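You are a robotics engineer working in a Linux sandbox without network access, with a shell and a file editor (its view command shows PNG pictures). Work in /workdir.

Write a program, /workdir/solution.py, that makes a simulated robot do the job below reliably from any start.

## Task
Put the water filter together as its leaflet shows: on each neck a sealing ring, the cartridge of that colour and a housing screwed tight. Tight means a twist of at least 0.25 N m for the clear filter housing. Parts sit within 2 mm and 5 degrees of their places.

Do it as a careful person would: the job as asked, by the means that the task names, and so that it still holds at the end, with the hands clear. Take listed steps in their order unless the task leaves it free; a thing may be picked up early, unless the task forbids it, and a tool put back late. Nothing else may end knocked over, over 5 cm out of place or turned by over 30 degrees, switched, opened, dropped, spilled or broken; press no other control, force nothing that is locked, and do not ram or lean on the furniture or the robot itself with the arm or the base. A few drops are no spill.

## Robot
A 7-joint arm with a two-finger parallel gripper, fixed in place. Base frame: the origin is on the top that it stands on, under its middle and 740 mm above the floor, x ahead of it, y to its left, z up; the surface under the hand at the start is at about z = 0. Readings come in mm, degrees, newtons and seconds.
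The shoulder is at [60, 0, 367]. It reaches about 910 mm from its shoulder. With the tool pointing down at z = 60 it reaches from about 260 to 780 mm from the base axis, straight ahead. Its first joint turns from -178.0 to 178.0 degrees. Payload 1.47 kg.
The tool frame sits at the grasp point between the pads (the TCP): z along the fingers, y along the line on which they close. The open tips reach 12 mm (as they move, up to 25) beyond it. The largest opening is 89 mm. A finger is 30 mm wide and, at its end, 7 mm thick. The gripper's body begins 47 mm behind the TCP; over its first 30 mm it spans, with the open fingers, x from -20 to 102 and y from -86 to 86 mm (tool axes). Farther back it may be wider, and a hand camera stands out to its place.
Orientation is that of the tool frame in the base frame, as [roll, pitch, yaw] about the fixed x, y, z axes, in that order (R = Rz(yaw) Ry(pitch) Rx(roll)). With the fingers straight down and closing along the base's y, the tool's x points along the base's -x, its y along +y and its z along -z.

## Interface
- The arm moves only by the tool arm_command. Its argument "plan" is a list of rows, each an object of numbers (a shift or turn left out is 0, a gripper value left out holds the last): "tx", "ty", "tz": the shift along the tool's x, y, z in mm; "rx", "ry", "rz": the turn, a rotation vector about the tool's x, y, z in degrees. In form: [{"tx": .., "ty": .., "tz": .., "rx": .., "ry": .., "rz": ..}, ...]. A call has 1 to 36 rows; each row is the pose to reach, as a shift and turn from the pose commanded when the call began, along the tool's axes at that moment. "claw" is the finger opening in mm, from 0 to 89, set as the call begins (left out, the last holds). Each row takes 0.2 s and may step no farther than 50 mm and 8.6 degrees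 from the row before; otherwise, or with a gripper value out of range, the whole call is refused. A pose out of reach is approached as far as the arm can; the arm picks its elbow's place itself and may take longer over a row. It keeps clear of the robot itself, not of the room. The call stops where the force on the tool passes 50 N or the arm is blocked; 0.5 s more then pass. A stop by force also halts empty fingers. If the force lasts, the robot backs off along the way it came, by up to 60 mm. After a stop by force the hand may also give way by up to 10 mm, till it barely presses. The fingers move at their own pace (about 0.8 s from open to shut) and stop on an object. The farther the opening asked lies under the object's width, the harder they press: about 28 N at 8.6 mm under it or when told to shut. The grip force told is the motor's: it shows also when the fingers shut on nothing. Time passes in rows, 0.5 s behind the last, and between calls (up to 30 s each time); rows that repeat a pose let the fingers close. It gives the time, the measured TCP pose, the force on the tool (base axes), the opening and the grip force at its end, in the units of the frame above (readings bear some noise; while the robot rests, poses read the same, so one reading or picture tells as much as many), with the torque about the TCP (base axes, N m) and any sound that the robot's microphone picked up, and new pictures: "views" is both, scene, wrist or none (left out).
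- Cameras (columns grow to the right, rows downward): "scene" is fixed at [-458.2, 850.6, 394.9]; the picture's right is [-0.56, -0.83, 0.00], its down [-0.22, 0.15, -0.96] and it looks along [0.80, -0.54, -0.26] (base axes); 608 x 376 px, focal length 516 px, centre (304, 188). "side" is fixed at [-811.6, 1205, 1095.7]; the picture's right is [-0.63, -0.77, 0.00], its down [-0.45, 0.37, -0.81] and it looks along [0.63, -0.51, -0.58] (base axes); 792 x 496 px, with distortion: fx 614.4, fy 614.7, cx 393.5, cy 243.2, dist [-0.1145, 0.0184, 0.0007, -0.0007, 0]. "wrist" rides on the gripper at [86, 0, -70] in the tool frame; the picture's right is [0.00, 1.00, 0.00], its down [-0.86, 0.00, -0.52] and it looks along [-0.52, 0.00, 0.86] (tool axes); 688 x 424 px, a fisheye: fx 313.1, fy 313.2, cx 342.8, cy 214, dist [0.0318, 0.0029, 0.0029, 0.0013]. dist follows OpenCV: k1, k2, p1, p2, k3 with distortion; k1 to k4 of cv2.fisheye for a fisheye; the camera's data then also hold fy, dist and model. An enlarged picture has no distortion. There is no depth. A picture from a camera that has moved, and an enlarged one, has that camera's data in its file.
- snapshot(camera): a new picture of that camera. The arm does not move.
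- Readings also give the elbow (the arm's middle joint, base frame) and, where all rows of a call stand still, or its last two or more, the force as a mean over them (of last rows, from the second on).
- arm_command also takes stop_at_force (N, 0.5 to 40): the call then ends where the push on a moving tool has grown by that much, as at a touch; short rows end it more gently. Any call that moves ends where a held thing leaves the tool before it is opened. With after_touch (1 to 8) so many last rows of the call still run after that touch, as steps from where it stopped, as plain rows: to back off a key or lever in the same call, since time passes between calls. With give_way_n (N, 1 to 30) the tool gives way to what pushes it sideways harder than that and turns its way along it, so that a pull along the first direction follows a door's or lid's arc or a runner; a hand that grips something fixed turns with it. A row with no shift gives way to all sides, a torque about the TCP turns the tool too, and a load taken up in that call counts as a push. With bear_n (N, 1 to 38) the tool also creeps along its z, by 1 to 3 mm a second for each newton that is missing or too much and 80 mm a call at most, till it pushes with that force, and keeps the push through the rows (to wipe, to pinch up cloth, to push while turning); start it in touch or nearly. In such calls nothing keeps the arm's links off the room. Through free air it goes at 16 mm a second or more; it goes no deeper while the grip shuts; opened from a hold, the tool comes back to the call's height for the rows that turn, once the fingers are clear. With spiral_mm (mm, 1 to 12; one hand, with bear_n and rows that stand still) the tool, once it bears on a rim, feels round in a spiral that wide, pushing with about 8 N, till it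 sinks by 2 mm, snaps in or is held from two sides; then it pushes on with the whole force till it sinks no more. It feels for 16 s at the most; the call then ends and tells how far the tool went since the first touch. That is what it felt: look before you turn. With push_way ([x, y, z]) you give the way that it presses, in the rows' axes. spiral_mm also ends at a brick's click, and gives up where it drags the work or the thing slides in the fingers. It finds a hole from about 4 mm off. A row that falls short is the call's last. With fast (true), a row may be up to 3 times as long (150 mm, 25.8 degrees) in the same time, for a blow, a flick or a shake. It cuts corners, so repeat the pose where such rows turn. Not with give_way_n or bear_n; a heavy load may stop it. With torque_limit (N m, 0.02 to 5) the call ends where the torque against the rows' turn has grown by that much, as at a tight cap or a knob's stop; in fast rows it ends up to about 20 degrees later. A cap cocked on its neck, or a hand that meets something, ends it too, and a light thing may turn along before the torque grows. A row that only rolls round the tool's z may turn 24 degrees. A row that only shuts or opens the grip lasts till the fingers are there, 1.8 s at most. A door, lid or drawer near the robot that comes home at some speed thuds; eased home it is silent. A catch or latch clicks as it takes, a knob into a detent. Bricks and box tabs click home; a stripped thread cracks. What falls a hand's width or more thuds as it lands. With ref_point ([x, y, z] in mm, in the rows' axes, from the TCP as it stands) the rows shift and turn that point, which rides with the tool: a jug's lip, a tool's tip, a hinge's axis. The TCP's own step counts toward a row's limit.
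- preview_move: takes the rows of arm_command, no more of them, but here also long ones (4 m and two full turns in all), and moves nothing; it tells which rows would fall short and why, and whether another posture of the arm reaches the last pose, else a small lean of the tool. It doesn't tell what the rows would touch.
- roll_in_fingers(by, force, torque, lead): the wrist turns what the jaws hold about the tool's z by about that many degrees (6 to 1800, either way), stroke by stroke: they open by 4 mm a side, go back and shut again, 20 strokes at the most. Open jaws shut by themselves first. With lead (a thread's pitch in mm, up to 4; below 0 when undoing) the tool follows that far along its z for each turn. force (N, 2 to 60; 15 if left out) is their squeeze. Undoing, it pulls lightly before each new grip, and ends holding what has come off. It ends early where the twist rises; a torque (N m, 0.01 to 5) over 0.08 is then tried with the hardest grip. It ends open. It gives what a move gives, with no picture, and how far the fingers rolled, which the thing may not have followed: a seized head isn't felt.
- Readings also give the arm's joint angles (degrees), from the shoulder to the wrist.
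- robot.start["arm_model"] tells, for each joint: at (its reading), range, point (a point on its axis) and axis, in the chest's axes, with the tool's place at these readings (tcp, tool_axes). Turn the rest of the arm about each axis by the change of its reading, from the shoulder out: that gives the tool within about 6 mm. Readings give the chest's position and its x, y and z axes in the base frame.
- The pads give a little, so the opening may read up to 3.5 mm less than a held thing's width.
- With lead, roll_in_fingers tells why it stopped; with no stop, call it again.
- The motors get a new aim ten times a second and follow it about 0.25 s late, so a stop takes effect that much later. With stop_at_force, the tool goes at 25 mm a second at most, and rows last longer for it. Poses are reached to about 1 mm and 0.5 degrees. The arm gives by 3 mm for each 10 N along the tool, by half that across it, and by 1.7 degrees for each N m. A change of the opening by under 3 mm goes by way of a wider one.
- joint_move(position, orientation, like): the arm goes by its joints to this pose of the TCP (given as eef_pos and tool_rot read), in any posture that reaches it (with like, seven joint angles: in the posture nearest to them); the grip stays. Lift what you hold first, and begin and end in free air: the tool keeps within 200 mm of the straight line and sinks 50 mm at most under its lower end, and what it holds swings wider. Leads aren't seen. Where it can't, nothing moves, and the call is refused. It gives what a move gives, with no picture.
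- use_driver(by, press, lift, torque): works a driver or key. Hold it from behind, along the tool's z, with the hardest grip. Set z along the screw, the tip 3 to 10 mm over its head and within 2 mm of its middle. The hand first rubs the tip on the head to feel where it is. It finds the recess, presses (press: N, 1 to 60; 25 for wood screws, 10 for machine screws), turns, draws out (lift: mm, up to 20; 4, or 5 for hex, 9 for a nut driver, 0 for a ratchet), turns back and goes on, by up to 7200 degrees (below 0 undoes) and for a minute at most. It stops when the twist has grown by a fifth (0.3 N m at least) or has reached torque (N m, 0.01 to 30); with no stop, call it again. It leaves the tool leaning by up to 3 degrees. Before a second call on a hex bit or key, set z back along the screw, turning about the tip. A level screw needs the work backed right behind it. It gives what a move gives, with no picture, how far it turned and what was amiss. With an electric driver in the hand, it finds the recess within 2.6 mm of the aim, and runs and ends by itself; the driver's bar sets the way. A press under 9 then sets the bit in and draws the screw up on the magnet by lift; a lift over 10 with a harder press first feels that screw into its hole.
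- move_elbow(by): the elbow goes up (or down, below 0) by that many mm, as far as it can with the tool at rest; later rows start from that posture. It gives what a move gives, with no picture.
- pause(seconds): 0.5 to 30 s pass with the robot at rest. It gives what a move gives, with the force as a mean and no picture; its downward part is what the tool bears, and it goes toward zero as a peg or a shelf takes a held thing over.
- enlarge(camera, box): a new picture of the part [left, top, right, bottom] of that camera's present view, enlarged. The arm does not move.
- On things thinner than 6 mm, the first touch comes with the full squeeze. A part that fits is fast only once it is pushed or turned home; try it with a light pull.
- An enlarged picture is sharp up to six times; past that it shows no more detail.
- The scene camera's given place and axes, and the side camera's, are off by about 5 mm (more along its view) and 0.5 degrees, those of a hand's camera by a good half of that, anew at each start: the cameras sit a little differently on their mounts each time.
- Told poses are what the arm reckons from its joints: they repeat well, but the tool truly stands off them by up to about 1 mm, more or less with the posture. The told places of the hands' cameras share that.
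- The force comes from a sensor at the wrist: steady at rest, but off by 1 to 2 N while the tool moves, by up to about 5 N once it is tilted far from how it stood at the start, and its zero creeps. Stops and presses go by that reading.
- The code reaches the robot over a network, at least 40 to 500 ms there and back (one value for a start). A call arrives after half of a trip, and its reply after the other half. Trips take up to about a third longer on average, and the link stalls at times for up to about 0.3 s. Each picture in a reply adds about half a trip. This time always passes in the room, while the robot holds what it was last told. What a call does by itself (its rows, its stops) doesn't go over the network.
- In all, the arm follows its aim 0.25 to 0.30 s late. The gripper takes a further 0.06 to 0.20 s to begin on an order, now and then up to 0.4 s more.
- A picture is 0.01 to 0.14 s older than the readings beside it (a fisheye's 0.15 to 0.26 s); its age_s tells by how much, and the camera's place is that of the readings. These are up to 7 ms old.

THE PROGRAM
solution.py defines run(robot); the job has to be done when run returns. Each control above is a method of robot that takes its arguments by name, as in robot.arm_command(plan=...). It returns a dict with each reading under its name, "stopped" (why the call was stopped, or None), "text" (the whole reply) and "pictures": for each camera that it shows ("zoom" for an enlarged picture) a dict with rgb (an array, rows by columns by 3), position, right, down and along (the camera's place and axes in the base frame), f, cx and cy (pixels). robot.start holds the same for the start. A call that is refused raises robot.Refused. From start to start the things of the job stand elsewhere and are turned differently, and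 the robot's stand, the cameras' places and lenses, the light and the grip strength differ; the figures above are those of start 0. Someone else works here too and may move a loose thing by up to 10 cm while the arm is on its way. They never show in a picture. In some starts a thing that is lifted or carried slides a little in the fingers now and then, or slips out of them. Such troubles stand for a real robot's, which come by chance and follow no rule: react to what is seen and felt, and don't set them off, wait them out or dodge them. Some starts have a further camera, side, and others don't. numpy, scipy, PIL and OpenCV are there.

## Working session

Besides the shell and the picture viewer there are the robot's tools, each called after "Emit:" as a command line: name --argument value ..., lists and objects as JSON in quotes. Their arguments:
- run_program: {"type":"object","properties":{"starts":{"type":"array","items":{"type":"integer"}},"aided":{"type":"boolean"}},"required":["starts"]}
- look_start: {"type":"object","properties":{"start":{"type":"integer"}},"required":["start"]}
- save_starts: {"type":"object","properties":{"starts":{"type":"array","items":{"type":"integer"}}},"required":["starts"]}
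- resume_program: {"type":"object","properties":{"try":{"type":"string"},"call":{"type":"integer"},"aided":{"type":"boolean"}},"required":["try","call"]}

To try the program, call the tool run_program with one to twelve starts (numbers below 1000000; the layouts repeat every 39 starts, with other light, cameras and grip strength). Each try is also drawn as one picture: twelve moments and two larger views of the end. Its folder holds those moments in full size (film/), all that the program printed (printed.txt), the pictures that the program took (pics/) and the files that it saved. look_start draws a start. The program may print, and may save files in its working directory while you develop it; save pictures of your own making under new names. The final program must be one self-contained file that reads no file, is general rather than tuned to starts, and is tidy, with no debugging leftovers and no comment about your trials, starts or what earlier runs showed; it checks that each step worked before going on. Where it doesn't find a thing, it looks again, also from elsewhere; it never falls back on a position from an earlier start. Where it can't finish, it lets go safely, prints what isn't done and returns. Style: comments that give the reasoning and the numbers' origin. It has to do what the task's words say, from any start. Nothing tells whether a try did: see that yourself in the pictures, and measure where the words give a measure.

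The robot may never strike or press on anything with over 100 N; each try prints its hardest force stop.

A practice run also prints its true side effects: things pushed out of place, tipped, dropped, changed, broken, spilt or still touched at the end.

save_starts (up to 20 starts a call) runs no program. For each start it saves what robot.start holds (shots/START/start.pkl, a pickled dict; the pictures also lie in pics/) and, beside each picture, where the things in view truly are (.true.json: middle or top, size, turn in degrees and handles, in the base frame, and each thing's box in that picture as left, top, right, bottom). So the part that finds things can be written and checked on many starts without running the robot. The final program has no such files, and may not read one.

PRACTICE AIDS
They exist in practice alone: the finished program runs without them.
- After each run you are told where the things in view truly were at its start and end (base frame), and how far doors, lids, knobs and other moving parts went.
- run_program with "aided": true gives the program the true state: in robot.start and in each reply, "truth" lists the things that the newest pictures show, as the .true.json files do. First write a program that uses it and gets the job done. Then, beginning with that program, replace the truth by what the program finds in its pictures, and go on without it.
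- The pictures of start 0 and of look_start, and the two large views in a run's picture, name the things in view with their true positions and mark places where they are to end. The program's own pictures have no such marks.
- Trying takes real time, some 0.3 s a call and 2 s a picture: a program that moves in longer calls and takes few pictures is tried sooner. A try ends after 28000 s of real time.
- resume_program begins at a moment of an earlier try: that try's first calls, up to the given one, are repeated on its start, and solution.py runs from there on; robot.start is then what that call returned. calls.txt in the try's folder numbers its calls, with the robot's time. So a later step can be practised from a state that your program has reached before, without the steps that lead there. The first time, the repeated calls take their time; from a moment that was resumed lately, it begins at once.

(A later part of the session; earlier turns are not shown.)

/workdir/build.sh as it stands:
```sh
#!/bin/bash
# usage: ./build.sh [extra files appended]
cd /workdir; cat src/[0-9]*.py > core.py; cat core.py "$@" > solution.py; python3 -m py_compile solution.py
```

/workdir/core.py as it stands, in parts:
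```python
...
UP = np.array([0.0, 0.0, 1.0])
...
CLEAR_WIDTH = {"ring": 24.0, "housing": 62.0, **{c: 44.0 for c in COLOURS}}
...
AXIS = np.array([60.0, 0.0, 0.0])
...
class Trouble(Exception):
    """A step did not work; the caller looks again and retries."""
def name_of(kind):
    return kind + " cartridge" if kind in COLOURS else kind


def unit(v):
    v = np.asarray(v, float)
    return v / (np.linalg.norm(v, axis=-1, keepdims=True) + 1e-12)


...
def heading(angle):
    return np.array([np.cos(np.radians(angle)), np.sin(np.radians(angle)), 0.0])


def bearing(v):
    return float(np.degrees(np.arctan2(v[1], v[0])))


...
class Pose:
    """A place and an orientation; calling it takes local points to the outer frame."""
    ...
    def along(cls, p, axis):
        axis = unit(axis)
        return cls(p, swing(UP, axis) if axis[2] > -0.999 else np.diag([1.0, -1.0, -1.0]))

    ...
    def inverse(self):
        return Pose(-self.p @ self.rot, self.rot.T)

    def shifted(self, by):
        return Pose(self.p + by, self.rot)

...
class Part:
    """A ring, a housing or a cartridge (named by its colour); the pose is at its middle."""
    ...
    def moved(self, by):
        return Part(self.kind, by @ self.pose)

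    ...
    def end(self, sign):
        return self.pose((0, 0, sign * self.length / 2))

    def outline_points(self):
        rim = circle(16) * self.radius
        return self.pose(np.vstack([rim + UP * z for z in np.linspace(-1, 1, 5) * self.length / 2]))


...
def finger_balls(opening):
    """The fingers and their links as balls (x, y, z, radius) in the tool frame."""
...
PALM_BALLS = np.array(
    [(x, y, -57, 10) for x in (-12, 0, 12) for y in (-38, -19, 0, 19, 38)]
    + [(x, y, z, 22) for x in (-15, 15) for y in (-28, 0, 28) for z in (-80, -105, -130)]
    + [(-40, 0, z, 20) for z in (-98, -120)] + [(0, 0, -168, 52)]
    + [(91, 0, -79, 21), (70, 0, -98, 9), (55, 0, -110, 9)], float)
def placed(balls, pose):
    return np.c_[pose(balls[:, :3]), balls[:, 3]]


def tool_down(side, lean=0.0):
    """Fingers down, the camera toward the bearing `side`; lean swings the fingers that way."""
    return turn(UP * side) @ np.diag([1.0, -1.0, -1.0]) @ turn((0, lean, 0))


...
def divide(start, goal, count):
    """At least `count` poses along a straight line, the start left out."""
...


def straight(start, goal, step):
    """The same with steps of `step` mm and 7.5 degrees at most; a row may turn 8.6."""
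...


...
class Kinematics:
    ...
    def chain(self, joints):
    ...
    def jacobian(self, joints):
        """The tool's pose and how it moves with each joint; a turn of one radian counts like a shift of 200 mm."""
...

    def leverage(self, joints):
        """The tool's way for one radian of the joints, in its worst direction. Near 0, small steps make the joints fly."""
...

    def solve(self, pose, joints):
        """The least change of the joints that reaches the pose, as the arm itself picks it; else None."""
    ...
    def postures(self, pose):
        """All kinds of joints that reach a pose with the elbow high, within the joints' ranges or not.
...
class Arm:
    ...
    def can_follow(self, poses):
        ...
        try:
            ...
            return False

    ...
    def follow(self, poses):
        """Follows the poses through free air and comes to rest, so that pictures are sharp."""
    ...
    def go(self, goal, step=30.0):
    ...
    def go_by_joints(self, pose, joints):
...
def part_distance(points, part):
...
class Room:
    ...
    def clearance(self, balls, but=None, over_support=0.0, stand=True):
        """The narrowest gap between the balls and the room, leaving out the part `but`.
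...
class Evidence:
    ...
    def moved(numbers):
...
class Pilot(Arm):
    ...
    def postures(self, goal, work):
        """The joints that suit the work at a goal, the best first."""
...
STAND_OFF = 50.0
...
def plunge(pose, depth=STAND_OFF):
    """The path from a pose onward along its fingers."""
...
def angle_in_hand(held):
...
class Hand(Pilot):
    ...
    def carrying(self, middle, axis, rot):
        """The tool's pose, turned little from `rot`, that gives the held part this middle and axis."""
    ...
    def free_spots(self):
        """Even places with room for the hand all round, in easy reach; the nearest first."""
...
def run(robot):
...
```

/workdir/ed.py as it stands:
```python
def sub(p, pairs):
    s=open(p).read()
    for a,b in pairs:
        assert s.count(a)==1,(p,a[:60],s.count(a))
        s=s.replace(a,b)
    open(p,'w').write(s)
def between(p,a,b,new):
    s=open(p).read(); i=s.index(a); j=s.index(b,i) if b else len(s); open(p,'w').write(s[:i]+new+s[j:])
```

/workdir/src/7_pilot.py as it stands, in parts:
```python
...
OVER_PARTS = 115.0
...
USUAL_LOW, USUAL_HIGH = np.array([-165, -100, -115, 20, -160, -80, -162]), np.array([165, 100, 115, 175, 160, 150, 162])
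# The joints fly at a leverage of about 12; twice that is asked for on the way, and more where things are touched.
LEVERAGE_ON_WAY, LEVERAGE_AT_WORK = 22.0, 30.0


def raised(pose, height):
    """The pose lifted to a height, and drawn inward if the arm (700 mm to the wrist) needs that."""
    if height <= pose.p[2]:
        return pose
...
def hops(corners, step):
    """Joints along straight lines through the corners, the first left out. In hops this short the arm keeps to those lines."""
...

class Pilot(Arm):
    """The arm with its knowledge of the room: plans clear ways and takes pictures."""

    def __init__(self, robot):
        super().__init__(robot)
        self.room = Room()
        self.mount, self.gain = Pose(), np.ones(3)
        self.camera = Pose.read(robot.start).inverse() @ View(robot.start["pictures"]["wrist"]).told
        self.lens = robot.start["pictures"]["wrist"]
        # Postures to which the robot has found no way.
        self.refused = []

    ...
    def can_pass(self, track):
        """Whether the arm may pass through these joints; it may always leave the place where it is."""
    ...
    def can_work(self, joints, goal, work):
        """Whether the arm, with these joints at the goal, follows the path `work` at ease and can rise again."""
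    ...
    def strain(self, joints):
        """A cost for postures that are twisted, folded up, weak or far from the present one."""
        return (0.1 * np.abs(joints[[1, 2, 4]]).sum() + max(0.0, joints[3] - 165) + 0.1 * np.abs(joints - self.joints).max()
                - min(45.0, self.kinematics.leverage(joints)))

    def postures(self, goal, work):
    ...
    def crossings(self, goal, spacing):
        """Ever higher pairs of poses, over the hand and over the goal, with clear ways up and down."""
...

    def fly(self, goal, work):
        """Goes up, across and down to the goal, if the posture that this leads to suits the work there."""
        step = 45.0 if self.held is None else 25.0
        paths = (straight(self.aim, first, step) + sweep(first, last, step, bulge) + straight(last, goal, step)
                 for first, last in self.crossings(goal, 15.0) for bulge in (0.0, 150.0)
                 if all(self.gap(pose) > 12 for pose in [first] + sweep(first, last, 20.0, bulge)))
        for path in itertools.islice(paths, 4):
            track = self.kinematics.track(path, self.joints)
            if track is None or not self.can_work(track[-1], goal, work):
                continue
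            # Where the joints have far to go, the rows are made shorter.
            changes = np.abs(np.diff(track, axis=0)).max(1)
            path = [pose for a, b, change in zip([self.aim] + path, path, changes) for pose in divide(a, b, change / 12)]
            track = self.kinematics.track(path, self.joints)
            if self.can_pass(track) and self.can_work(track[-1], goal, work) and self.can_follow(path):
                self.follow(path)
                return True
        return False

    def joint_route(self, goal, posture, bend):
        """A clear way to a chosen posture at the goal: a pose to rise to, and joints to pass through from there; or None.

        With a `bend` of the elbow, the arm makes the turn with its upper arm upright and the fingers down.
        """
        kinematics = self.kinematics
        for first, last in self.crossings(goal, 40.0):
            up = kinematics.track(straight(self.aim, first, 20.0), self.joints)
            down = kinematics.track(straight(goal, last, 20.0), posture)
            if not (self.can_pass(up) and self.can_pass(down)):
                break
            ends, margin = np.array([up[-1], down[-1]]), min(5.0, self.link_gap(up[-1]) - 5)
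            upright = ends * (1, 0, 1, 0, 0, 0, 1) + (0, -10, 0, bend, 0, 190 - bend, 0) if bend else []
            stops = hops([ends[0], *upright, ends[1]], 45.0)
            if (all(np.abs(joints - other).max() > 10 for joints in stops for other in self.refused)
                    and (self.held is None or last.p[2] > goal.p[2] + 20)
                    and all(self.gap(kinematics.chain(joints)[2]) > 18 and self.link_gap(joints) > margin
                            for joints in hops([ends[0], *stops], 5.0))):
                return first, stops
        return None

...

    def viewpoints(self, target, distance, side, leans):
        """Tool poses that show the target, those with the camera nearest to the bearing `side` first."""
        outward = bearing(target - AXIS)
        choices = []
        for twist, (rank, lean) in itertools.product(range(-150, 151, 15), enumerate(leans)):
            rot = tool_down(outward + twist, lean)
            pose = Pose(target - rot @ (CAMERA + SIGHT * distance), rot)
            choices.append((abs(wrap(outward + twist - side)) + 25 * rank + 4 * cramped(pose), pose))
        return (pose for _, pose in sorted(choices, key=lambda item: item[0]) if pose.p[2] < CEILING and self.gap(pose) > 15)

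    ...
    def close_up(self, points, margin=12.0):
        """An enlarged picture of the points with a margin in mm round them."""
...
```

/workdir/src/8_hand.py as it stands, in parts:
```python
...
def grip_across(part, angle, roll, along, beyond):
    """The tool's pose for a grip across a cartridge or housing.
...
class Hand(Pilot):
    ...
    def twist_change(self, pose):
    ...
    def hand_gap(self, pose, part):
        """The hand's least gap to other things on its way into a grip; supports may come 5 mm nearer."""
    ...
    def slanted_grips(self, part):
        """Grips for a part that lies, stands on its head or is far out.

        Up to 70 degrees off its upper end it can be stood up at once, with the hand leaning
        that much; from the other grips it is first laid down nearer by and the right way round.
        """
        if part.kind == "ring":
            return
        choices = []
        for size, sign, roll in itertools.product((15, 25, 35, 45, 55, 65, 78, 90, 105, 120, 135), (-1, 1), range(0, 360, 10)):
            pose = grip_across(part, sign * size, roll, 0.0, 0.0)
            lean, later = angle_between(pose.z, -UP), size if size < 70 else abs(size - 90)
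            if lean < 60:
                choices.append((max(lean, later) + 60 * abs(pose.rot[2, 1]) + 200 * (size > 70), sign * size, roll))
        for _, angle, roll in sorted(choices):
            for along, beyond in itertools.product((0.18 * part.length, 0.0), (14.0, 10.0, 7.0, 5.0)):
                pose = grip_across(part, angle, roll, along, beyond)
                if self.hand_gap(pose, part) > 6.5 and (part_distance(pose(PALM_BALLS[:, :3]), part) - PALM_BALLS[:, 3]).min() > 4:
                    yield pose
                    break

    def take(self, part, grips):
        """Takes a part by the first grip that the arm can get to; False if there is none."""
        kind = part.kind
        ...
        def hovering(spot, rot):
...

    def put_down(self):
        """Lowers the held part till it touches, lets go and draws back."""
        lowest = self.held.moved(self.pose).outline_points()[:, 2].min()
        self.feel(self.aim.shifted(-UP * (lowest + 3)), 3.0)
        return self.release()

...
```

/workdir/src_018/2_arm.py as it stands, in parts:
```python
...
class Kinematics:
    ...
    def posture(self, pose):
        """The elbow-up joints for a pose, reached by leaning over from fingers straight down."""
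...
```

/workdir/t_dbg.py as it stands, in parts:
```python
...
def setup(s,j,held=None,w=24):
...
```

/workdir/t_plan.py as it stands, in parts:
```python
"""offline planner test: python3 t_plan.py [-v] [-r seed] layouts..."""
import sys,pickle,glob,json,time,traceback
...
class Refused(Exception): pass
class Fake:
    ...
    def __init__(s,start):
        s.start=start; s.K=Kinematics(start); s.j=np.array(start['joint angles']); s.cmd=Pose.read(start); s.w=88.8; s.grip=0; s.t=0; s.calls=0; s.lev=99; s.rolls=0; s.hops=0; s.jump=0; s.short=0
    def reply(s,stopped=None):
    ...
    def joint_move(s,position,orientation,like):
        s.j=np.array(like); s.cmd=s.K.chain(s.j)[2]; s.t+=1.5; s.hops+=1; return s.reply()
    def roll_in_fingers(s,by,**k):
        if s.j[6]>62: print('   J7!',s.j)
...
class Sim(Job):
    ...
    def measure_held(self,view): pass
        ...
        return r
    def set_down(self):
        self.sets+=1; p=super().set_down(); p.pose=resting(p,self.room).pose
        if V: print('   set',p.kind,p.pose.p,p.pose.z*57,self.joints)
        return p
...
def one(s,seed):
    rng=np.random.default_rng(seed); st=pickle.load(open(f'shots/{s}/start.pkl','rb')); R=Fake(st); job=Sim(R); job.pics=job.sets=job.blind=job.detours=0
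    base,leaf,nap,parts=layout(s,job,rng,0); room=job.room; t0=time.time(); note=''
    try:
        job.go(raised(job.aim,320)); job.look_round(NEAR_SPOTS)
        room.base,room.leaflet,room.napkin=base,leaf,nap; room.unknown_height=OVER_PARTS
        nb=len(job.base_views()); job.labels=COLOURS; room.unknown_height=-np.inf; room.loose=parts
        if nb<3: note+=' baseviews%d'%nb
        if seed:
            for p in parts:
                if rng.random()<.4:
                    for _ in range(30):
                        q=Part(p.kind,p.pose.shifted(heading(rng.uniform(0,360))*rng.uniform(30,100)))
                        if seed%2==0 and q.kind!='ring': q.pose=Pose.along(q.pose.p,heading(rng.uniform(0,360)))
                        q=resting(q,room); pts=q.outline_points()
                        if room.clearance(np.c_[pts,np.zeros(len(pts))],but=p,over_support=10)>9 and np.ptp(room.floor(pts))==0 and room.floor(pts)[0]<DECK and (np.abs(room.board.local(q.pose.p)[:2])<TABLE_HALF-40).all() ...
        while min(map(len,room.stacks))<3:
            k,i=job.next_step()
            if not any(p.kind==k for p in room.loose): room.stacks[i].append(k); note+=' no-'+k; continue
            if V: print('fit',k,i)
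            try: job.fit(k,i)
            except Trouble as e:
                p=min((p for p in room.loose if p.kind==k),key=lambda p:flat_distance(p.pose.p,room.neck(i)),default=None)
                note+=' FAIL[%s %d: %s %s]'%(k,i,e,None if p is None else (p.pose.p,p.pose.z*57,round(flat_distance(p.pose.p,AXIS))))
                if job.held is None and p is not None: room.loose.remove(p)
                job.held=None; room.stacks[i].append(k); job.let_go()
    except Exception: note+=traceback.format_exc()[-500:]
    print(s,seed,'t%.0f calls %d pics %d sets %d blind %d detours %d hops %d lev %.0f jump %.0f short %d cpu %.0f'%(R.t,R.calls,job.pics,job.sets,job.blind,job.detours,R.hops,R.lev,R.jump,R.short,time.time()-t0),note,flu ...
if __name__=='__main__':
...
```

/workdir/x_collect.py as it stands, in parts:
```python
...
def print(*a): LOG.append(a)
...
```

```bash
cd /workdir && export OMP_NUM_THREADS=1 OPENBLAS_NUM_THREADS=1 && sed -n 438,452p runs/026_start13/log.txt | cut -c1-200; cat >> t_dbg.py <<'EOF'
def load(run,call,j,w=44):
    s=int(run.split('start')[1])%39; job=setup(s,j,w=w)
    def ob(o):
        if isinstance(o, tuple) and isinstance(o[0], str): return Pose(o[1], o[2]) if o[0] == 'P' else Part(o[1], ob(o[2]))
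        if isinstance(o, list): return [ob(x) for x in o]
        return o
    state,room=pickle.load(open('runs/%s/state_%03d.pkl'%(run,call),'rb'))
    for k,v in room.items(): setattr(job.room,k,ob(v))
    job.labels=state['labels']; return job
EOF
cat > t_x.py <<'EOF'
from t_dbg import *
job=load('026_start13',364,[-59,31,-36,140,82,45,-133],31.6); K=job.kinematics; room=job.room
p=[p for p in room.loose if p.kind=='black'][0]; room.loose.remove(p); p.pose=Pose.along((84.8,-375.1,27.6),(-50,29,0))
job.held=p.moved(job.pose.inverse()); print(job.held.pose.p,angle_in_hand(job.held))
sp=job.free_spots(); print(len(sp),[s for s in sp])
angle=angle_in_hand(job.held)
for spot in sp[:6]:
    out=[]
    for side in range(0,360,30):
        pose=job.carrying(spot+UP*60,UP,tool_down(side,angle))
        hand = placed(np.vstack([finger_balls(44), PALM_BALLS]), pose.shifted(-UP * 20))
        out.append((round(room.clearance(hand, over_support=19.0)),len(list(job.postures(pose,[]))),len(list(job.postures(pose,[pose.shifted(-UP * 20)] + plunge(pose.shifted(-UP * 20), -STAND_OFF))))))
    print(spot,out)
EOF
python3 t_x.py
```

```text
 396   571 1006   claw (0.00) -> None | P[  76.3 -373.7   45.8]/y-34.8/l27 w32.0 F [-0.4  0.1  0.5] J [ -59.   31.  -36.  140.   82.   45. -133.] None
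 396   571 1006  take  -> True
 396   571 1006  >set_down ()
 396   571 1006   travel  -> None | P[  76.3 -373.7   45.8]/y-34.8/l27 w32.0 F [-0.4  0.1  0.5] J [ -59.   31.  -36.  140.   82.   45. -133.] None
 396   571 1006  !set_down Trouble('there is no free spot for the black cartridge')
 396   571 1006 !fit Trouble('there is no free spot for the black cartridge')
 396   571 1006 >let_go ()
 396   571 1006  >set_down ()
 396   571 1007   travel  -> None | P[  76.3 -373.7   45.8]/y-34.8/l27 w32.0 F [-0.4  0.1  0.5] J [ -59.   31.  -36.  140.   82.   45. -133.] None
 396   571 1007  !set_down Trouble('there is no free spot for the black cartridge')
 397   573 1010  feel (P[  76.1 -373.6   30.5]/y-35.0/l27) -> True | P[  76.3 -373.5   45.8]/y-34.8/l27 w32.0 F [-0.5  0.5  1.2] J [ -59.   31.  -36.  140.   82.   45. -134.] stopped in row 2: the for
 397   573 1010  >release ()
 398   574 1013   claw (44.00) -> None | P[  76.3 -373.5   45.8]/y-34.8/l27 w44.0 F [-0.3  0.1  0.4] J [ -59.   31.  -36.  140.   82.   45. -134.] None
 399   576 1015  release  -> black@[  84.9 -374.8   27.6]/[-50.  29.   0.]
 399   576 1015 >survey ()
[-2.  1. 20.] -64.37595621420533
16 [array([  85., -375.,   12.]), array([  43., -417.,   12.]), array([ 142., -375.,   12.]), array([   0., -375.,   12.]), array([ -56., -346.,   12.]), array([ -71., -530.,    0.]), array([-113., -487.,    0.]), array([-155., -445.,    0.]), array([-198., -402.,    0.]), array([-197., -261.,    0.]), array([-226., -317.,    0.]), array([-254., -374.,    0.]), array([ 184., -333.,   12.]), array([-282., -317.,    0.]), array([299., 261.,   0.]), array([341., 303.,   0.])]
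[  85. -375.   12.] [(-3, 0, 0), (-13, 10, 0), (-3, 13, 10), (-24, 3, 3), (-13, 9, 8), (-3, 5, 4), (-3, 7, 7), (-3, 10, 10), (-3, 9, 9), (-3, 10, 7), (-13, 0, 0), (-16, 0, 0)]
[  43. -417.   12.] [(-3, 0, 0), (-3, 10, 0), (-12, 15, 13), (-19, 0, 0), (-3, 11, 10), (-3, 7, 6), (0, 10, 8), (9, 10, 10), (9, 10, 0), (-1, 9, 0), (9, 5, 0), (-13, 0, 0)]
[ 142. -375.   12.] [(-16, 0, 0), (-18, 10, 0), (-5, 8, 0), (-3, 6, 6), (-21, 8, 7), (-20, 5, 5), (-3, 9, 9), (-3, 10, 10), (-3, 10, 10), (-1, 8, 0), (-51, 0, 0), (-53, 0, 0)]
[   0. -375.   12.] [(-3, 9, 9), (-3, 11, 11), (-24, 12, 11), (-3, 3, 2), (-3, 9, 9), (-3, 7, 6), (0, 9, 7), (9, 9, 9), (9, 9, 9), (-1, 9, 0), (-3, 10, 7), (-3, 0, 0)]
[ -56. -346.   12.] [(-3, 10, 9), (-47, 0, 0), (-3, 6, 6), (2, 4, 3), (9, 7, 6), (9, 5, 5), (9, 6, 6), (9, 9, 0), (9, 10, 0), (9, 10, 10), (-3, 10, 10), (-3, 9, 9)]
[ -71. -530.    0.] [(-15, 0, 0), (-15, 12, 11), (-15, 0, 0), (-15, 6, 5), (-3, 6, 6), (-3, 6, 5), (-3, 0, 0), (-37, 0, 0), (-36, 0, 0), (-3, 0, 0), (-3, 0, 0), (-3, 7, 0)]
```

```bash
cd /workdir && export OMP_NUM_THREADS=1 OPENBLAS_NUM_THREADS=1 && cp -r src src_026 && cat > e1.py <<'EOF'
from ed import *
p='src/7_pilot.py'
sub(p,[("""LEVERAGE_ON_WAY, LEVERAGE_AT_WORK = 22.0, 30.0
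""","""LEVERAGE_ON_WAY, LEVERAGE_AT_WORK = 22.0, 30.0
# Rows leave the posture to the arm; it may end this much more strained than the best one, which is 80 degrees of twist.
SLACK = 8.0
# joint_move's search may miss a clear way, and find it to a posture that is a degree or two off.
NUDGES = np.vstack([np.zeros(7), np.random.default_rng(0).uniform(-2, 2, (5, 7))])
"""),
("""        # Postures to which the robot has found no way.
""","""        # Postures to which the arm could not be brought.
"""),
("""        \"\"\"A cost for postures that are twisted, folded up, weak or far from the present one.\"\"\"
        return (0.1 * np.abs(joints[[1, 2, 4]]).sum() + max(0.0, joints[3] - 165) + 0.1 * np.abs(joints - self.joints).max()
                - min(45.0, self.kinematics.leverage(joints)))
""","""        \"\"\"A cost for postures that are twisted, folded up, weak, far from the present one, or lean toward the mast's side.\"\"\"
        change, elbow = np.abs(joints - self.joints), self.kinematics.chain(joints)[0][3]
        return (0.1 * np.abs(joints[[1, 2, 4]]).sum() + max(0.0, joints[3] - 165) - min(45.0, self.kinematics.leverage(joints))
                + 0.03 * change.max() + 0.06 * change[4:6].sum() + (0.08 * max(0.0, elbow[1] - 40) if joints[1] < 0 else 0.0))
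"""),
("""    def fly(self, goal, work):
        \"\"\"Goes up, across and down to the goal, if the posture that this leads to suits the work there.\"\"\"
""","""    def fly(self, goal, work, strain=np.inf):
        \"\"\"Goes up, across and down to the goal, if the posture that this leads to suits the work there.\"\"\"
"""),
("""            if track is None or not self.can_work(track[-1], goal, work):
                continue
            # Where the joints have far to go, the rows are made shorter.
            changes = np.abs(np.diff(track, axis=0)).max(1)
            path = [pose for a, b, change in zip([self.aim] + path, path, changes) for pose in divide(a, b, change / 12)]
            track = self.kinematics.track(path, self.joints)
            if self.can_pass(track) and self.can_work(track[-1], goal, work) and self.can_follow(path):
                self.follow(path)
                return True
        return False
""","""            if track is not None and self.strain(track[-1]) < strain and self.can_work(track[-1], goal, work) and self.try_rows(path):
                return True
        return False
"""),
("""    def fly(self, goal, work, strain""","""    def try_rows(self, path):
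        \"\"\"Follows a path if the joints can pass along it. Where they have far to go, the rows are made shorter.\"\"\"
        track = self.kinematics.track(path, self.joints)
        if track is None:
            return False
        changes = np.abs(np.diff(track, axis=0)).max(1)
        path = [pose for a, b, change in zip([self.aim] + path, path, changes) for pose in divide(a, b, change / 12)]
        if not (self.can_pass(self.kinematics.track(path, self.joints)) and self.can_follow(path)):
            return False
        self.follow(path)
        return True

    def fly(self, goal, work, strain"""),
])
between(p,"    def joint_route(","    def viewpoints(",'''    def rise(self, pose, joints, top):
        """The pose and the joints as far on the way from `pose` to `top` as the arm may pass."""
        for higher in straight(pose, top, 20.0):
            following = self.kinematics.track([higher], joints)
            if not self.can_pass(following):
                break
            pose, joints = higher, following[-1]
        return pose, joints

    def clear_between(self, corners, gap):
        """Whether hand and links have room along straight lines of the joints, and the hand does not dip."""
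        kinematics = self.kinematics
        first, last = (kinematics.chain(joints)[2] for joints in (corners[0], corners[-1]))
        gap, link_gap = min(gap, self.gap(first) - 2), min(5.0, self.link_gap(corners[0]) - 5)
        floor = min(first.p[2], last.p[2], OVER_PARTS + 60) - 25
        passing = ((joints, kinematics.chain(joints)[2]) for joints in hops(corners, 5.0))
        return all(pose.p[2] > floor and self.gap(pose) > gap and self.link_gap(joints) > link_gap for joints, pose in passing)

    def joint_route(self, goal, posture, bend):
        """A clear way to a chosen posture at the goal: a pose to rise to, and joints to pass through from there; or None.

        With a `bend` of the elbow, the arm makes the turn with its upper arm upright and the fingers down.
        """
        for tops in self.crossings(goal, 40.0):
            (first, up), (last, down) = self.rise(self.aim, self.joints, tops[0]), self.rise(goal, posture, tops[1])
            upright = np.array([up, down]) * (1, 0, 1, 0, 0, 0, 1) + (0, -10, 0, bend, 0, 190 - bend, 0) if bend else []
            stops = hops([up, *upright, down], 45.0)
            if (all(np.abs(joints - other)[:6].max() > 15 for joints in stops for other in self.refused)
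                    and (self.held is None or last.p[2] > goal.p[2] + 20) and self.clear_between([up, *upright, down], 18.0)):
                return first, stops
        return None

    def hop(self, joints):
        """Goes a short way to a posture by the joints or, failing that, by rows that take the hand the same way."""
        kinematics = self.kinematics
        for aim in joints + NUDGES:
            if self.clear_between([self.joints, aim], 8.0):
                with suppress(self.robot.Refused):
                    self.go_by_joints(kinematics.chain(aim)[2], aim)
                    return True
        poses = [self.aim] + [kinematics.chain(between)[2] for between in hops([self.joints, joints], 4.0)]
        path = [pose for a, b in zip(poses, poses[1:]) for pose in straight(a, b, 30.0)]
        return all(self.gap(pose) > 8 for pose in path) and self.try_rows(path)

    def fly_by_joints(self, goal, work, posture, bend):
        """Like `fly`, but across by the joints, so as to arrive in a chosen posture."""
        route = self.joint_route(goal, posture, bend)
        if route is None:
            return False
        self.go(route[0], 25.0)
        for joints in route[1]:
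            if not self.hop(joints):
                self.refused.append(joints)
                return self.fly(goal, work)
        down = straight(self.aim, goal, 25.0)
        return self.can_pass(self.kinematics.track(down + work, self.joints)) and self.try_rows(down)

    def travel(self, goals, work=lambda goal: [], choice=4):
        """Goes to one of the first few goals that have a clear way and from which the path `work(goal)` can be followed.

        Gives that goal, or None.
        """
        options = ((goal, list(itertools.islice(self.postures(goal, work(goal)), 2))) for goal in goals)
        options = (option for option in options if option[1])
        for _ in range(3):
            tried = []
            for goal, postures in itertools.islice(options, choice):
                if self.fly(goal, work(goal), self.strain(postures[0]) + SLACK):
                    return goal
                tried.append((goal, postures))
            ends = sorted(((goal, joints) for goal, postures in tried for joints in postures), key=lambda end: self.strain(end[1]))
            for bend, (goal, joints) in itertools.product((0, 145, 128), ends[:6]):
                if self.fly_by_joints(goal, work(goal), joints, bend):
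                    return goal
            for goal, _ in tried:
                if self.fly(goal, work(goal)):
                    return goal
        return None

''')
p='src/8_hand.py'
sub(p,[("""                pose = grip_across(part, angle, roll, along, beyond)
                if self.hand_gap(pose, part) > 6.5 and (part_distance(pose(PALM_BALLS[:, :3]), part) - PALM_BALLS[:, 3]).min() > 4:
                    yield pose
""","""                pose = grip_across(part, angle, roll, along, beyond)
                palm, radii = pose(PALM_BALLS[:, :3]), PALM_BALLS[:, 3]
                # When the part is stood up, the hand must not reach down to the table.
                stands = abs(angle) > 70 or ((palm - part.end(-1)) @ part.pose.z - radii).min() > 8
                if stands and (part_distance(palm, part) - radii).min() > 4 and self.hand_gap(pose, part) > 6.5:
                    yield pose
""")])
between(p,"    def set_down(","    def put_down(",'''    def hovering(self, spot, upright, rot):
        """The tool's pose, turned little from `rot`, that holds the part upright or lying, 20 mm over a spot."""
        height, axis = (self.held.length / 2, UP) if upright else (self.held.radius, unit(rot @ self.held.pose.z * (1, 1, 0)))
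        return self.carrying(spot + UP * (height + 20), axis, rot)

    def setting_poses(self, upright):
        angle = angle_in_hand(self.held)
        lean = angle if upright else angle - np.copysign(90, angle)
        hand = np.vstack([finger_balls(CLEAR_WIDTH[self.held.kind]), PALM_BALLS])
        for spot in self.free_spots():
            poses = [self.hovering(spot, upright, tool_down(side, lean)) for side in range(0, 360, 15)]
            # The fingers had best point away from the robot, and a lying part's upper end toward it.
            inward = heading(bearing(AXIS - spot))
            for pose in sorted(poses, key=lambda pose: 0.005 * self.twist_change(pose) + pose.z @ inward)[:16 if upright else 24]:
                if ((upright or pose.rot @ self.held.pose.z @ inward > 0.3)
                        and self.room.clearance(placed(hand, pose.shifted(-UP * 20)), over_support=17.0) > 15):
                    yield pose

    def set_down(self):
        """Sets the held part on a free spot, upright if its grip allows, and gives it back as a loose part."""
        def work(pose):
            return [pose.shifted(-UP * 20)] + plunge(pose.shifted(-UP * 20), -STAND_OFF)

        size = abs(angle_in_hand(self.held))
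        for upright in [True] * (size < 72) + [False] * (size > 30):
            above = self.travel(self.setting_poses(upright), work)
            if above is not None:
                middle = above(self.held.pose.p)
                self.measure_held(self.close_up(self.held.moved(self.pose).outline_points(), 20.0))
                self.go(self.hovering(np.r_[middle[:2], self.room.floor(middle)], upright, self.aim.rot), 15.0)
                return self.put_down()
        raise Trouble("there is no free spot for the %s" % name_of(self.held.kind))

''')
sub('t_plan.py',[("""        s.j=np.array(like); s.cmd=s.K.chain(s.j)[2]; s.t+=1.5; s.hops+=1; return s.reply()
""","""        like=np.array(like); u=np.random.default_rng(np.abs(np.round(like[:6]/14)+50).astype(int)).random(); v=np.random.default_rng(np.abs(like*100).astype(int)).random()
        bad=s.K.chain(like)[0][3][1]>60 and like[1]<-28; odd=like[5]<-10
        if v<((1 if u<.25 else .7 if u<.6 else .1) if bad else (1 if u<.06 else .5 if u<.2 else 0) if odd else (1 if u<.01 else .02)): s.refs+=1; raise Refused('no way')
        P,J=s.K.jacobian(like); n=np.linalg.svd(J)[2][-1]
        j=s.K.solve(P,like+n*.055*(n@(s.K.limits.mean(1)-like)))
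        s.j=like if j is None else j; s.cmd=s.K.chain(s.j)[2]; s.t+=1.5; s.hops+=1; s.heldhops+=s.job.held is not None; return s.reply()
"""),("s.rolls=0;","s.rolls=0; s.refs=0; s.heldhops=0;"),("job=Sim(R); job.pics","job=Sim(R); R.job=job; job.pics"),
("hops %d lev","hops %d/%d ref %d/%d lev"),("R.hops,R.lev","R.hops,R.heldhops,R.refs,len(job.refused),R.lev")])
sub('t_dbg.py',[("job=Sim(R);","job=Sim(R); R.job=job;")])
EOF
python3 e1.py && ./build.sh && (timeout 500 python3 t_plan.py -v 13 > o13.txt 2>&1 & timeout 500 python3 t_plan.py 5 0 > o5.txt 2>&1; wait); cut -c1-200 o13.txt o5.txt
```

```text
     travel face [414. 201. 315.] hops 0 [-33. -28.  56. 134.  29.  60. -37.] 7.9s
     travel face [ 406. -185.  315.] hops 2 [-27. -18.  -1. 138.  -0.  54.   0.] 0.9s
     travel face [ 119. -287.  315.] hops 2 [-23. -59. -45. 151. -40.  76.  23.] 1.0s
     travel face [-142. -414.  315.] hops 3 [-113.   -4.   -3.  125.   -0.   54.    0.] 0.6s
     travel face [ 180. -130.  179.] hops 4 [ 24. -26. -55. 160. 147. -41. -43.] 1.2s
     travel face [ 176. -139.  179.] hops 5 [ 37. -43. -65. 162. 129. -52. 111.] 1.8s
fit ring 0
     travel face [290.  39. 147.] hops 5 [114. -31. -88. 152. 129. -41. -43.] 1.5s
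     travel take [311.  43.  95.] hops 4 [-46.  33.  71. 151. 116. -35. -40.] 1.7s
   took ring [293.  32.  22.] angle 0 [-31.  36.  54. 153.  98. -28. -21.]
     travel carry_to [242. -94. 101.] hops 2 [-91.  24.  80. 160. 122. -28.  28.] 5.8s
fit ring 1
     travel face [359. -28. 147.] hops 4 [ -6. -10.   1. 163.   0.  27.  76.] 1.9s
   took ring [360. -35.  22.] angle 0 [ -1.  18.  -1. 158.   6.   3.  37.]
     travel carry_to [ 195. -145.  101.] hops 4 [-117.   37.   88.  165.  107.  -39.  -22.] 7.8s
fit ring 2
     travel face [422. -97. 147.] hops 4 [-15.   3.  -0. 149.   0.  29.  31.] 2.2s
   took ring [ 427. -102.   22.] angle 0 [-17.  23.  -1. 148.   2.   9.  25.]
     travel carry_to [ 131. -209.  101.] hops 8 [-132.   26.   76.  157.  122.  -30.  132.] 17.3s
fit white 0
     travel face [ -72. -388.  177.] hops 4 [-106.    3.   -3.  141.    0.   36.  -31.] 1.7s
   took white [ -71. -395.   52.] angle 0 [-103.   20.   -4.  140.    4.   20.   42.]
     travel carry_to [236. -74. 148.] hops 4 [ 67. -25. -74. 160. 137. -36.  33.] 13.0s
fit black 1
     travel face [ 102. -331.  177.] hops 4 [-81. -10.  -2. 156.  -0.  34.  77.] 1.4s
   took black [  95. -334.   52.] angle 0 [-69.  11. -13. 156.  10.  14. -52.]
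     travel carry_to [ 176. -134.  148.] hops 4 [  38.  -28.  -69.  163.  134.  -37. -154.] 4.0s
fit orange 2
     travel face [ 249. -295.  177.] hops 4 [-56.  -7.  -2. 153.  -0.  34. -76.] 1.0s
   took orange [ 256. -293.   52.] angle 0 [-64.  12.   6. 153.  -5.  15.  49.]
     travel carry_to [ 116. -194.  148.] hops 3 [ 24. -38. -78. 161. 122. -46.  -3.] 3.5s
fit housing 0
     travel face [ 315. -191.  188.] hops 3 [-36. -15.  -1. 158.  -0.  36.  77.] 1.2s
   took housing [ 312. -198.   63.] angle 0 [-16.   5. -20. 159.   6.  16. -49.]
     travel carry_to [236. -74. 222.] hops 4 [ 57. -40. -57. 156. 140. -56.  33.] 11.0s
fit housing 1
     travel face [347. 121. 188.] hops 3 [ 23. -16.   0. 159.   0.  37. -46.] 1.4s
   took housing [350. 128.  63.] angle 0 [  7.   4.  15. 160.  -4.  16.  48.]
     travel carry_to [ 176. -134.  222.] hops 4 [ 29. -42. -53. 159. 140. -57. -22.] 10.2s
fit housing 2
     travel face [ 604. -135.  150.] hops 3 [-14.  30.   0. 106.  -0.  43. -30.] 2.2s
     travel take None hops 0 [ -0.  31. -14. 106.  10.  44.  39.] 0.0s
   took housing [ 611. -133.   25.] angle -45 [ 46.  69. -51. 130.  -8. -26.  81.]
     travel set_down [ 588. -117.   96.] hops 5 [  32.   48.  -39.  138.    1.  -35. -138.] 9.0s
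   set housing [ 593. -120.   51.] [ 0.  0. 57.] [  38.   45.  -41.  146.    4.  -37. -139.]
     travel face [ 588. -115.  176.] hops 3 [-12.  24.  -1. 111.   0.  45.  30.] 1.2s
   took housing [ 593. -120.   51.] angle 0 [-12.  36.  -0. 110.   1.  34.  30.]
     travel carry_to None hops 0 [-12.  36.  -0. 110.   1.  34.  30.] 73.4s
13 0 t539 calls 266 pics 50 sets 1 blind 0 detours 25 hops 95/38 ref 12/0 lev 29 jump 12 short 0 cpu 197  FAIL[housing 2: there is no way to the neck None]
5 0 t568 calls 200 pics 59 sets 3 blind 0 detours 4 hops 13/8 ref 4/0 lev 25 jump 11 short 0 cpu 35 
0 0 t513 calls 191 pics 51 sets 1 blind 0 detours 8 hops 23/7 ref 0/0 lev 23 jump 29 short 0 cpu 112 
```

```bash
cd /workdir && export OMP_NUM_THREADS=1 OPENBLAS_NUM_THREADS=1 && cat > e2.py <<'EOF'
from ed import *
p='src/7_pilot.py'
between(p,"    def clear_between(","    def hop(",'''    def clear_between(self, corners, gap):
        """Whether hand and links have room along straight lines of the joints, and the hand does not dip."""
        kinematics = self.kinematics
        first, last = (kinematics.chain(joints)[2] for joints in (corners[0], corners[-1]))
        gap, link_gap = min(gap, self.gap(first) - 2), min(5.0, self.link_gap(corners[0]) - 5)
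        floor = min(first.p[2], last.p[2], OVER_PARTS + 60) - 25
        # A few widely spread samples first, to give up early.
        samples = hops(corners, 4.0)
        passing = ((joints, kinematics.chain(joints)[2]) for start in (4, 0, 2, 6, 1, 5, 3, 7) for joints in samples[start::8])
        return all(pose.p[2] > floor and self.gap(pose) > gap and self.link_gap(joints) > link_gap for joints, pose in passing)

    def joint_route(self, goal, posture, roundabout):
        """A clear way to a chosen posture at the goal: a pose to rise to, and joints to pass through from there; or None."""
        for tops in self.crossings(goal, 80.0 if roundabout else 40.0):
            (first, up), (last, down) = self.rise(self.aim, self.joints, tops[0]), self.rise(goal, posture, tops[1])
            for corners in detours(up, down) if roundabout else [[up, down]]:
                stops = hops(corners, 45.0)
                if (all(np.abs(joints - other)[:6].max() > 15 for joints in stops for other in self.refused)
                        and (self.held is None or last.p[2] > goal.p[2] + 20) and self.clear_between(corners, 18.0)):
                    return first, stops
        return None

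''')
sub(p,[("def fly_by_joints(self, goal, work, posture, bend):","def fly_by_joints(self, goal, work, posture, roundabout):"),
("self.joint_route(goal, posture, bend)","self.joint_route(goal, posture, roundabout)"),
("""            for bend, (goal, joints) in itertools.product((0, 145, 128), ends[:6]):
                if self.fly_by_joints(goal, work(goal), joints, bend):
""","""            for (goal, joints), roundabout in itertools.product(ends[:5], (False, True)):
                if self.fly_by_joints(goal, work(goal), joints, roundabout):
"""),
("""class Pilot(Arm):""",'''def detours(start, goal):
    """Ways of the joints round one corner, where the upper arm is about upright; the shortest first."""
    random = np.random.default_rng(0).uniform(size=(80, 7))
    low, high = np.minimum(start, goal) - (40, 0, 20, 0, 0, 0, 0), np.maximum(start, goal) + (40, 0, 20, 0, 0, 20, 0)
    low[[1, 3]], high[[1, 3]] = (-45, 115), (15, 160)
    corners = np.clip(low + (high - low) * random, USUAL_LOW, USUAL_HIGH)
    return sorted(([start, corner, goal] for corner in corners), key=lambda way: np.linalg.norm(np.diff(way, axis=0), axis=1).sum())


class Pilot(Arm):''')])
EOF
python3 e2.py && ./build.sh && (timeout 570 python3 t_plan.py -v 13 > o13.txt 2>&1 & timeout 570 python3 -m cProfile -o prof.out t_plan.py -v 12 > o5.txt 2>&1; wait); grep -v face o13.txt | cut -c1-200; tail -1 o5.txt; python3 -c "
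import pstats; pstats.Stats('prof.out').sort_stats('cumtime').print_stats(28)" | cut -c1-140 | tail -32
```

```text
fit ring 0
     travel take [311.  43.  95.] hops 4 [-46.  33.  71. 151. 116. -35. -40.] 1.5s
   took ring [293.  32.  22.] angle 0 [-31.  36.  54. 153.  98. -28. -21.]
     travel carry_to [242. -94. 101.] hops 2 [-91.  24.  80. 160. 122. -28.  28.] 5.3s
fit ring 1
   took ring [360. -35.  22.] angle 0 [ -1.  18.  -1. 158.   6.   3.  37.]
     travel carry_to [ 195. -145.  101.] hops 4 [-117.   37.   88.  165.  107.  -39.  -22.] 5.3s
fit ring 2
   took ring [ 427. -102.   22.] angle 0 [-17.  23.  -1. 148.   2.   9.  25.]
     travel carry_to [ 131. -209.  101.] hops 4 [-132.   26.   76.  157.  122.  -30.  132.] 5.6s
fit white 0
   took white [ -71. -395.   52.] angle 0 [-103.   20.   -4.  140.    4.   20.   42.]
     travel carry_to [236. -74. 148.] hops 4 [ 67. -25. -74. 160. 137. -36.  33.] 9.0s
fit black 1
   took black [  95. -334.   52.] angle 0 [-69.  11. -13. 156.  10.  14. -52.]
     travel carry_to [ 176. -134.  148.] hops 4 [  38.  -28.  -69.  163.  134.  -37. -154.] 3.3s
fit orange 2
   took orange [ 256. -293.   52.] angle 0 [-64.  12.   6. 153.  -5.  15.  49.]
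     travel carry_to [ 116. -194.  148.] hops 3 [ 24. -38. -78. 161. 122. -46.  -3.] 2.8s
fit housing 0
   took housing [ 312. -198.   63.] angle 0 [-16.   5. -20. 159.   6.  16. -49.]
     travel carry_to [236. -74. 222.] hops 4 [ 57. -40. -57. 156. 140. -56.  33.] 7.5s
fit housing 1
   took housing [350. 128.  63.] angle 0 [  7.   4.  15. 160.  -4.  16.  48.]
     travel carry_to [ 176. -134.  222.] hops 4 [ 29. -42. -53. 159. 140. -57. -22.] 6.6s
fit housing 2
     travel take None hops 0 [ -0.  31. -14. 106.  10.  44.  39.] 0.0s
   took housing [ 611. -133.   25.] angle -45 [ 46.  69. -51. 130.  -8. -26.  81.]
     travel set_down [ 587. -120.   96.] hops 4 [-45.  44.  28. 139.  -4. -39. 153.] 3.3s
   set housing [ 593. -120.   51.] [ 0.  0. 57.] [-49.  40.  29. 146.  -7. -42. 154.]
   took housing [ 593. -120.   51.] angle 0 [-28.  37.  16. 110. -17.  36. -34.]
     travel carry_to [ 116. -194.  222.] hops 5 [  0. -31. -56. 153. 147. -51. -29.] 8.9s
13 0 t609 calls 286 pics 51 sets 1 blind 0 detours 26 hops 98/38 ref 20/1 lev 29 jump 12 short 0 cpu 86 
12 0 t581 calls 273 pics 47 sets 0 blind 0 detours 25 hops 97/35 ref 31/1 lev 31 jump 12 short 0 cpu 129 

   ncalls  tottime  percall  cumtime  percall filename:lineno(function)
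    527/1    0.007    0.000  129.322  129.322 {built-in method builtins.exec}
        1    0.000    0.000  129.322  129.322 t_plan.py:1(<module>)
        1    0.000    0.000  128.610  128.610 t_plan.py:82(one)
       50    0.002    0.000  126.413    2.528 t_plan.py:54(travel)
       50    0.009    0.000  126.400    2.528 /workdir/core.py:1360(travel)
        9    0.000    0.000  121.349   13.483 /workdir/core.py:1944(fit)
      190    0.013    0.000   89.801    0.473 /workdir/core.py:1292(fly)
        9    0.000    0.000   75.388    8.376 /workdir/core.py:1853(place)
        9    0.000    0.000   75.047    8.339 /workdir/core.py:1810(carry_to)
    30590    0.078    0.000   73.931    0.002 {built-in method builtins.all}
      876    0.066    0.000   72.805    0.083 /workdir/core.py:1295(<genexpr>)
    55597    0.871    0.000   59.973    0.001 /workdir/core.py:554(clearance)
    41435    0.174    0.000   56.508    0.001 /workdir/core.py:1236(gap)
    31332    0.043    0.000   40.587    0.001 /workdir/core.py:1297(<genexpr>)
       29    0.002    0.000   28.503    0.983 /workdir/core.py:1392(face)
   736221    9.663    0.000   26.302    0.000 /workdir/core.py:472(cylinder_distance)
    22375    1.798    0.000   23.435    0.001 /workdir/core.py:304(solve)
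     2961    0.047    0.000   22.571    0.008 /workdir/core.py:347(track)
     2536    0.841    0.000   21.440    0.008 /workdir/core.py:241(sweep)
        9    0.000    0.000   21.262    2.362 /workdir/core.py:1454(examine)
    80937    0.790    0.000   20.351    0.000 /workdir/core.py:295(jacobian)
    55597    3.051    0.000   20.335    0.000 /workdir/core.py:533(fixture_distance)
        3    0.001    0.000   20.171    6.724 /workdir/core.py:1901(screw_tight)
        3    0.000    0.000   19.485    6.495 /workdir/core.py:1875(come_over)
       30    0.001    0.000   18.326    0.611 /workdir/core.py:1347(fly_by_joints)
      239    0.001    0.000   18.100    0.076 /workdir/core.py:1366(<genexpr>)
      240    0.004    0.000   18.100    0.075 /workdir/core.py:1365(<genexpr>)
    55597    1.638    0.000   17.629    0.000 /workdir/core.py:520(support_distance)
```

```bash
cd /workdir && export OMP_NUM_THREADS=1 OPENBLAS_NUM_THREADS=1 && ./build.sh dev_log.py && mkdir -p off && cp core.py t_plan.py off/ && ln -sfn ../shots off/shots && cd off && (nohup python3 t_plan.py 1 2 6 7 16 24 25 26 32 21 27 29 30 15 18 36 3 4 8 9 10 11 14 17 19 20 22 23 28 31 33 34 35 37 38 > ../p1.txt 2>&1 &)
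```

```text
(no output)
```

Emit:
run_program --starts '[52]'

```text
start 52: the program ran to its end; ended at 3027 s after 1929 calls; force stops 2, the hardest at 50 N; side effects: none; picture: runs/030_start52/film.png
truly, at the start (base frame, mm): red sealing ring middle [293.0, 33.0, 22.0], turned 45.0 degrees; white filter cartridge middle [-71.0, -395.0, 52.0], turned -125.0 degrees; red sealing ring middle [360.0, -35.0, 22.0], turned 45.0 degrees; black filter cartridge middle [95.0, -334.0, 52.0], turned 53.0 degrees; red sealing ring middle [427.0, -102.0, 22.0], turned 45.0 degrees; orange filter cartridge middle [256.0, -293.0, 52.0], turned -53.0 degrees; clear filter housing middle [350.0, 128.0, 63.0], turned -114.0 degrees; clear filter housing middle [611.0, -133.0, 25.0], turned -133.0 degrees; clear filter housing middle [313.0, -198.0, 63.0], turned -32.0 degrees; red napkin middle [560.0, 189.0, 15.0], its own corners [[622.0, 182.0, 1.0], [623.0, 107.0, 1.0], [456.0, 153.0, 6.0], [574.0, 319.0, 1.0]], 35% lying open
truly, at the end (base frame, mm): red sealing ring middle [243.0, -57.0, 42.0], turned -74.0 degrees; white filter cartridge middle [243.0, -57.0, 80.0], turned 125.0 degrees; red sealing ring middle [185.0, -120.0, 42.0], turned -29.0 degrees; black filter cartridge middle [185.0, -119.0, 80.0], turned -52.0 degrees; red sealing ring middle [127.0, -181.0, 42.0], turned -76.0 degrees; orange filter cartridge middle [127.0, -181.0, 80.0], turned 127.0 degrees; clear filter housing middle [185.0, -119.0, 95.0], turned 111.0 degrees; clear filter housing middle [578.0, -161.0, 25.0], turned 136.0 degrees; clear filter housing middle [243.0, -57.0, 95.0], turned 132.0 degrees; filter leaflet middle [370.0, -409.0, 133.0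], turned -132.0 degrees; red napkin middle [560.0, 189.0, 15.0], its own corners [[622.0, 182.0, 1.0], [623.0, 107.0, 1.0], [456.0, 153.0, 6.0], [574.0, 319.0, 1.0]], 35% lying open
Looking again, because the ring does not sit home
Looking again, because the housing slipped out of the fingers
Looking again, because the housing won't stand upright
Looking again, because the housing won't stand upright
Looking again, because the housing won't stand upright
Looking again, because the housing won't stand upright
Looking again, because the housing won't stand upright
Looking again, because the housing won't stand upright
Looking again, because the housing won't stand upright
Looking again, because the housing won't stand upright
Not done: the housing of neck 3 from the inlet
```

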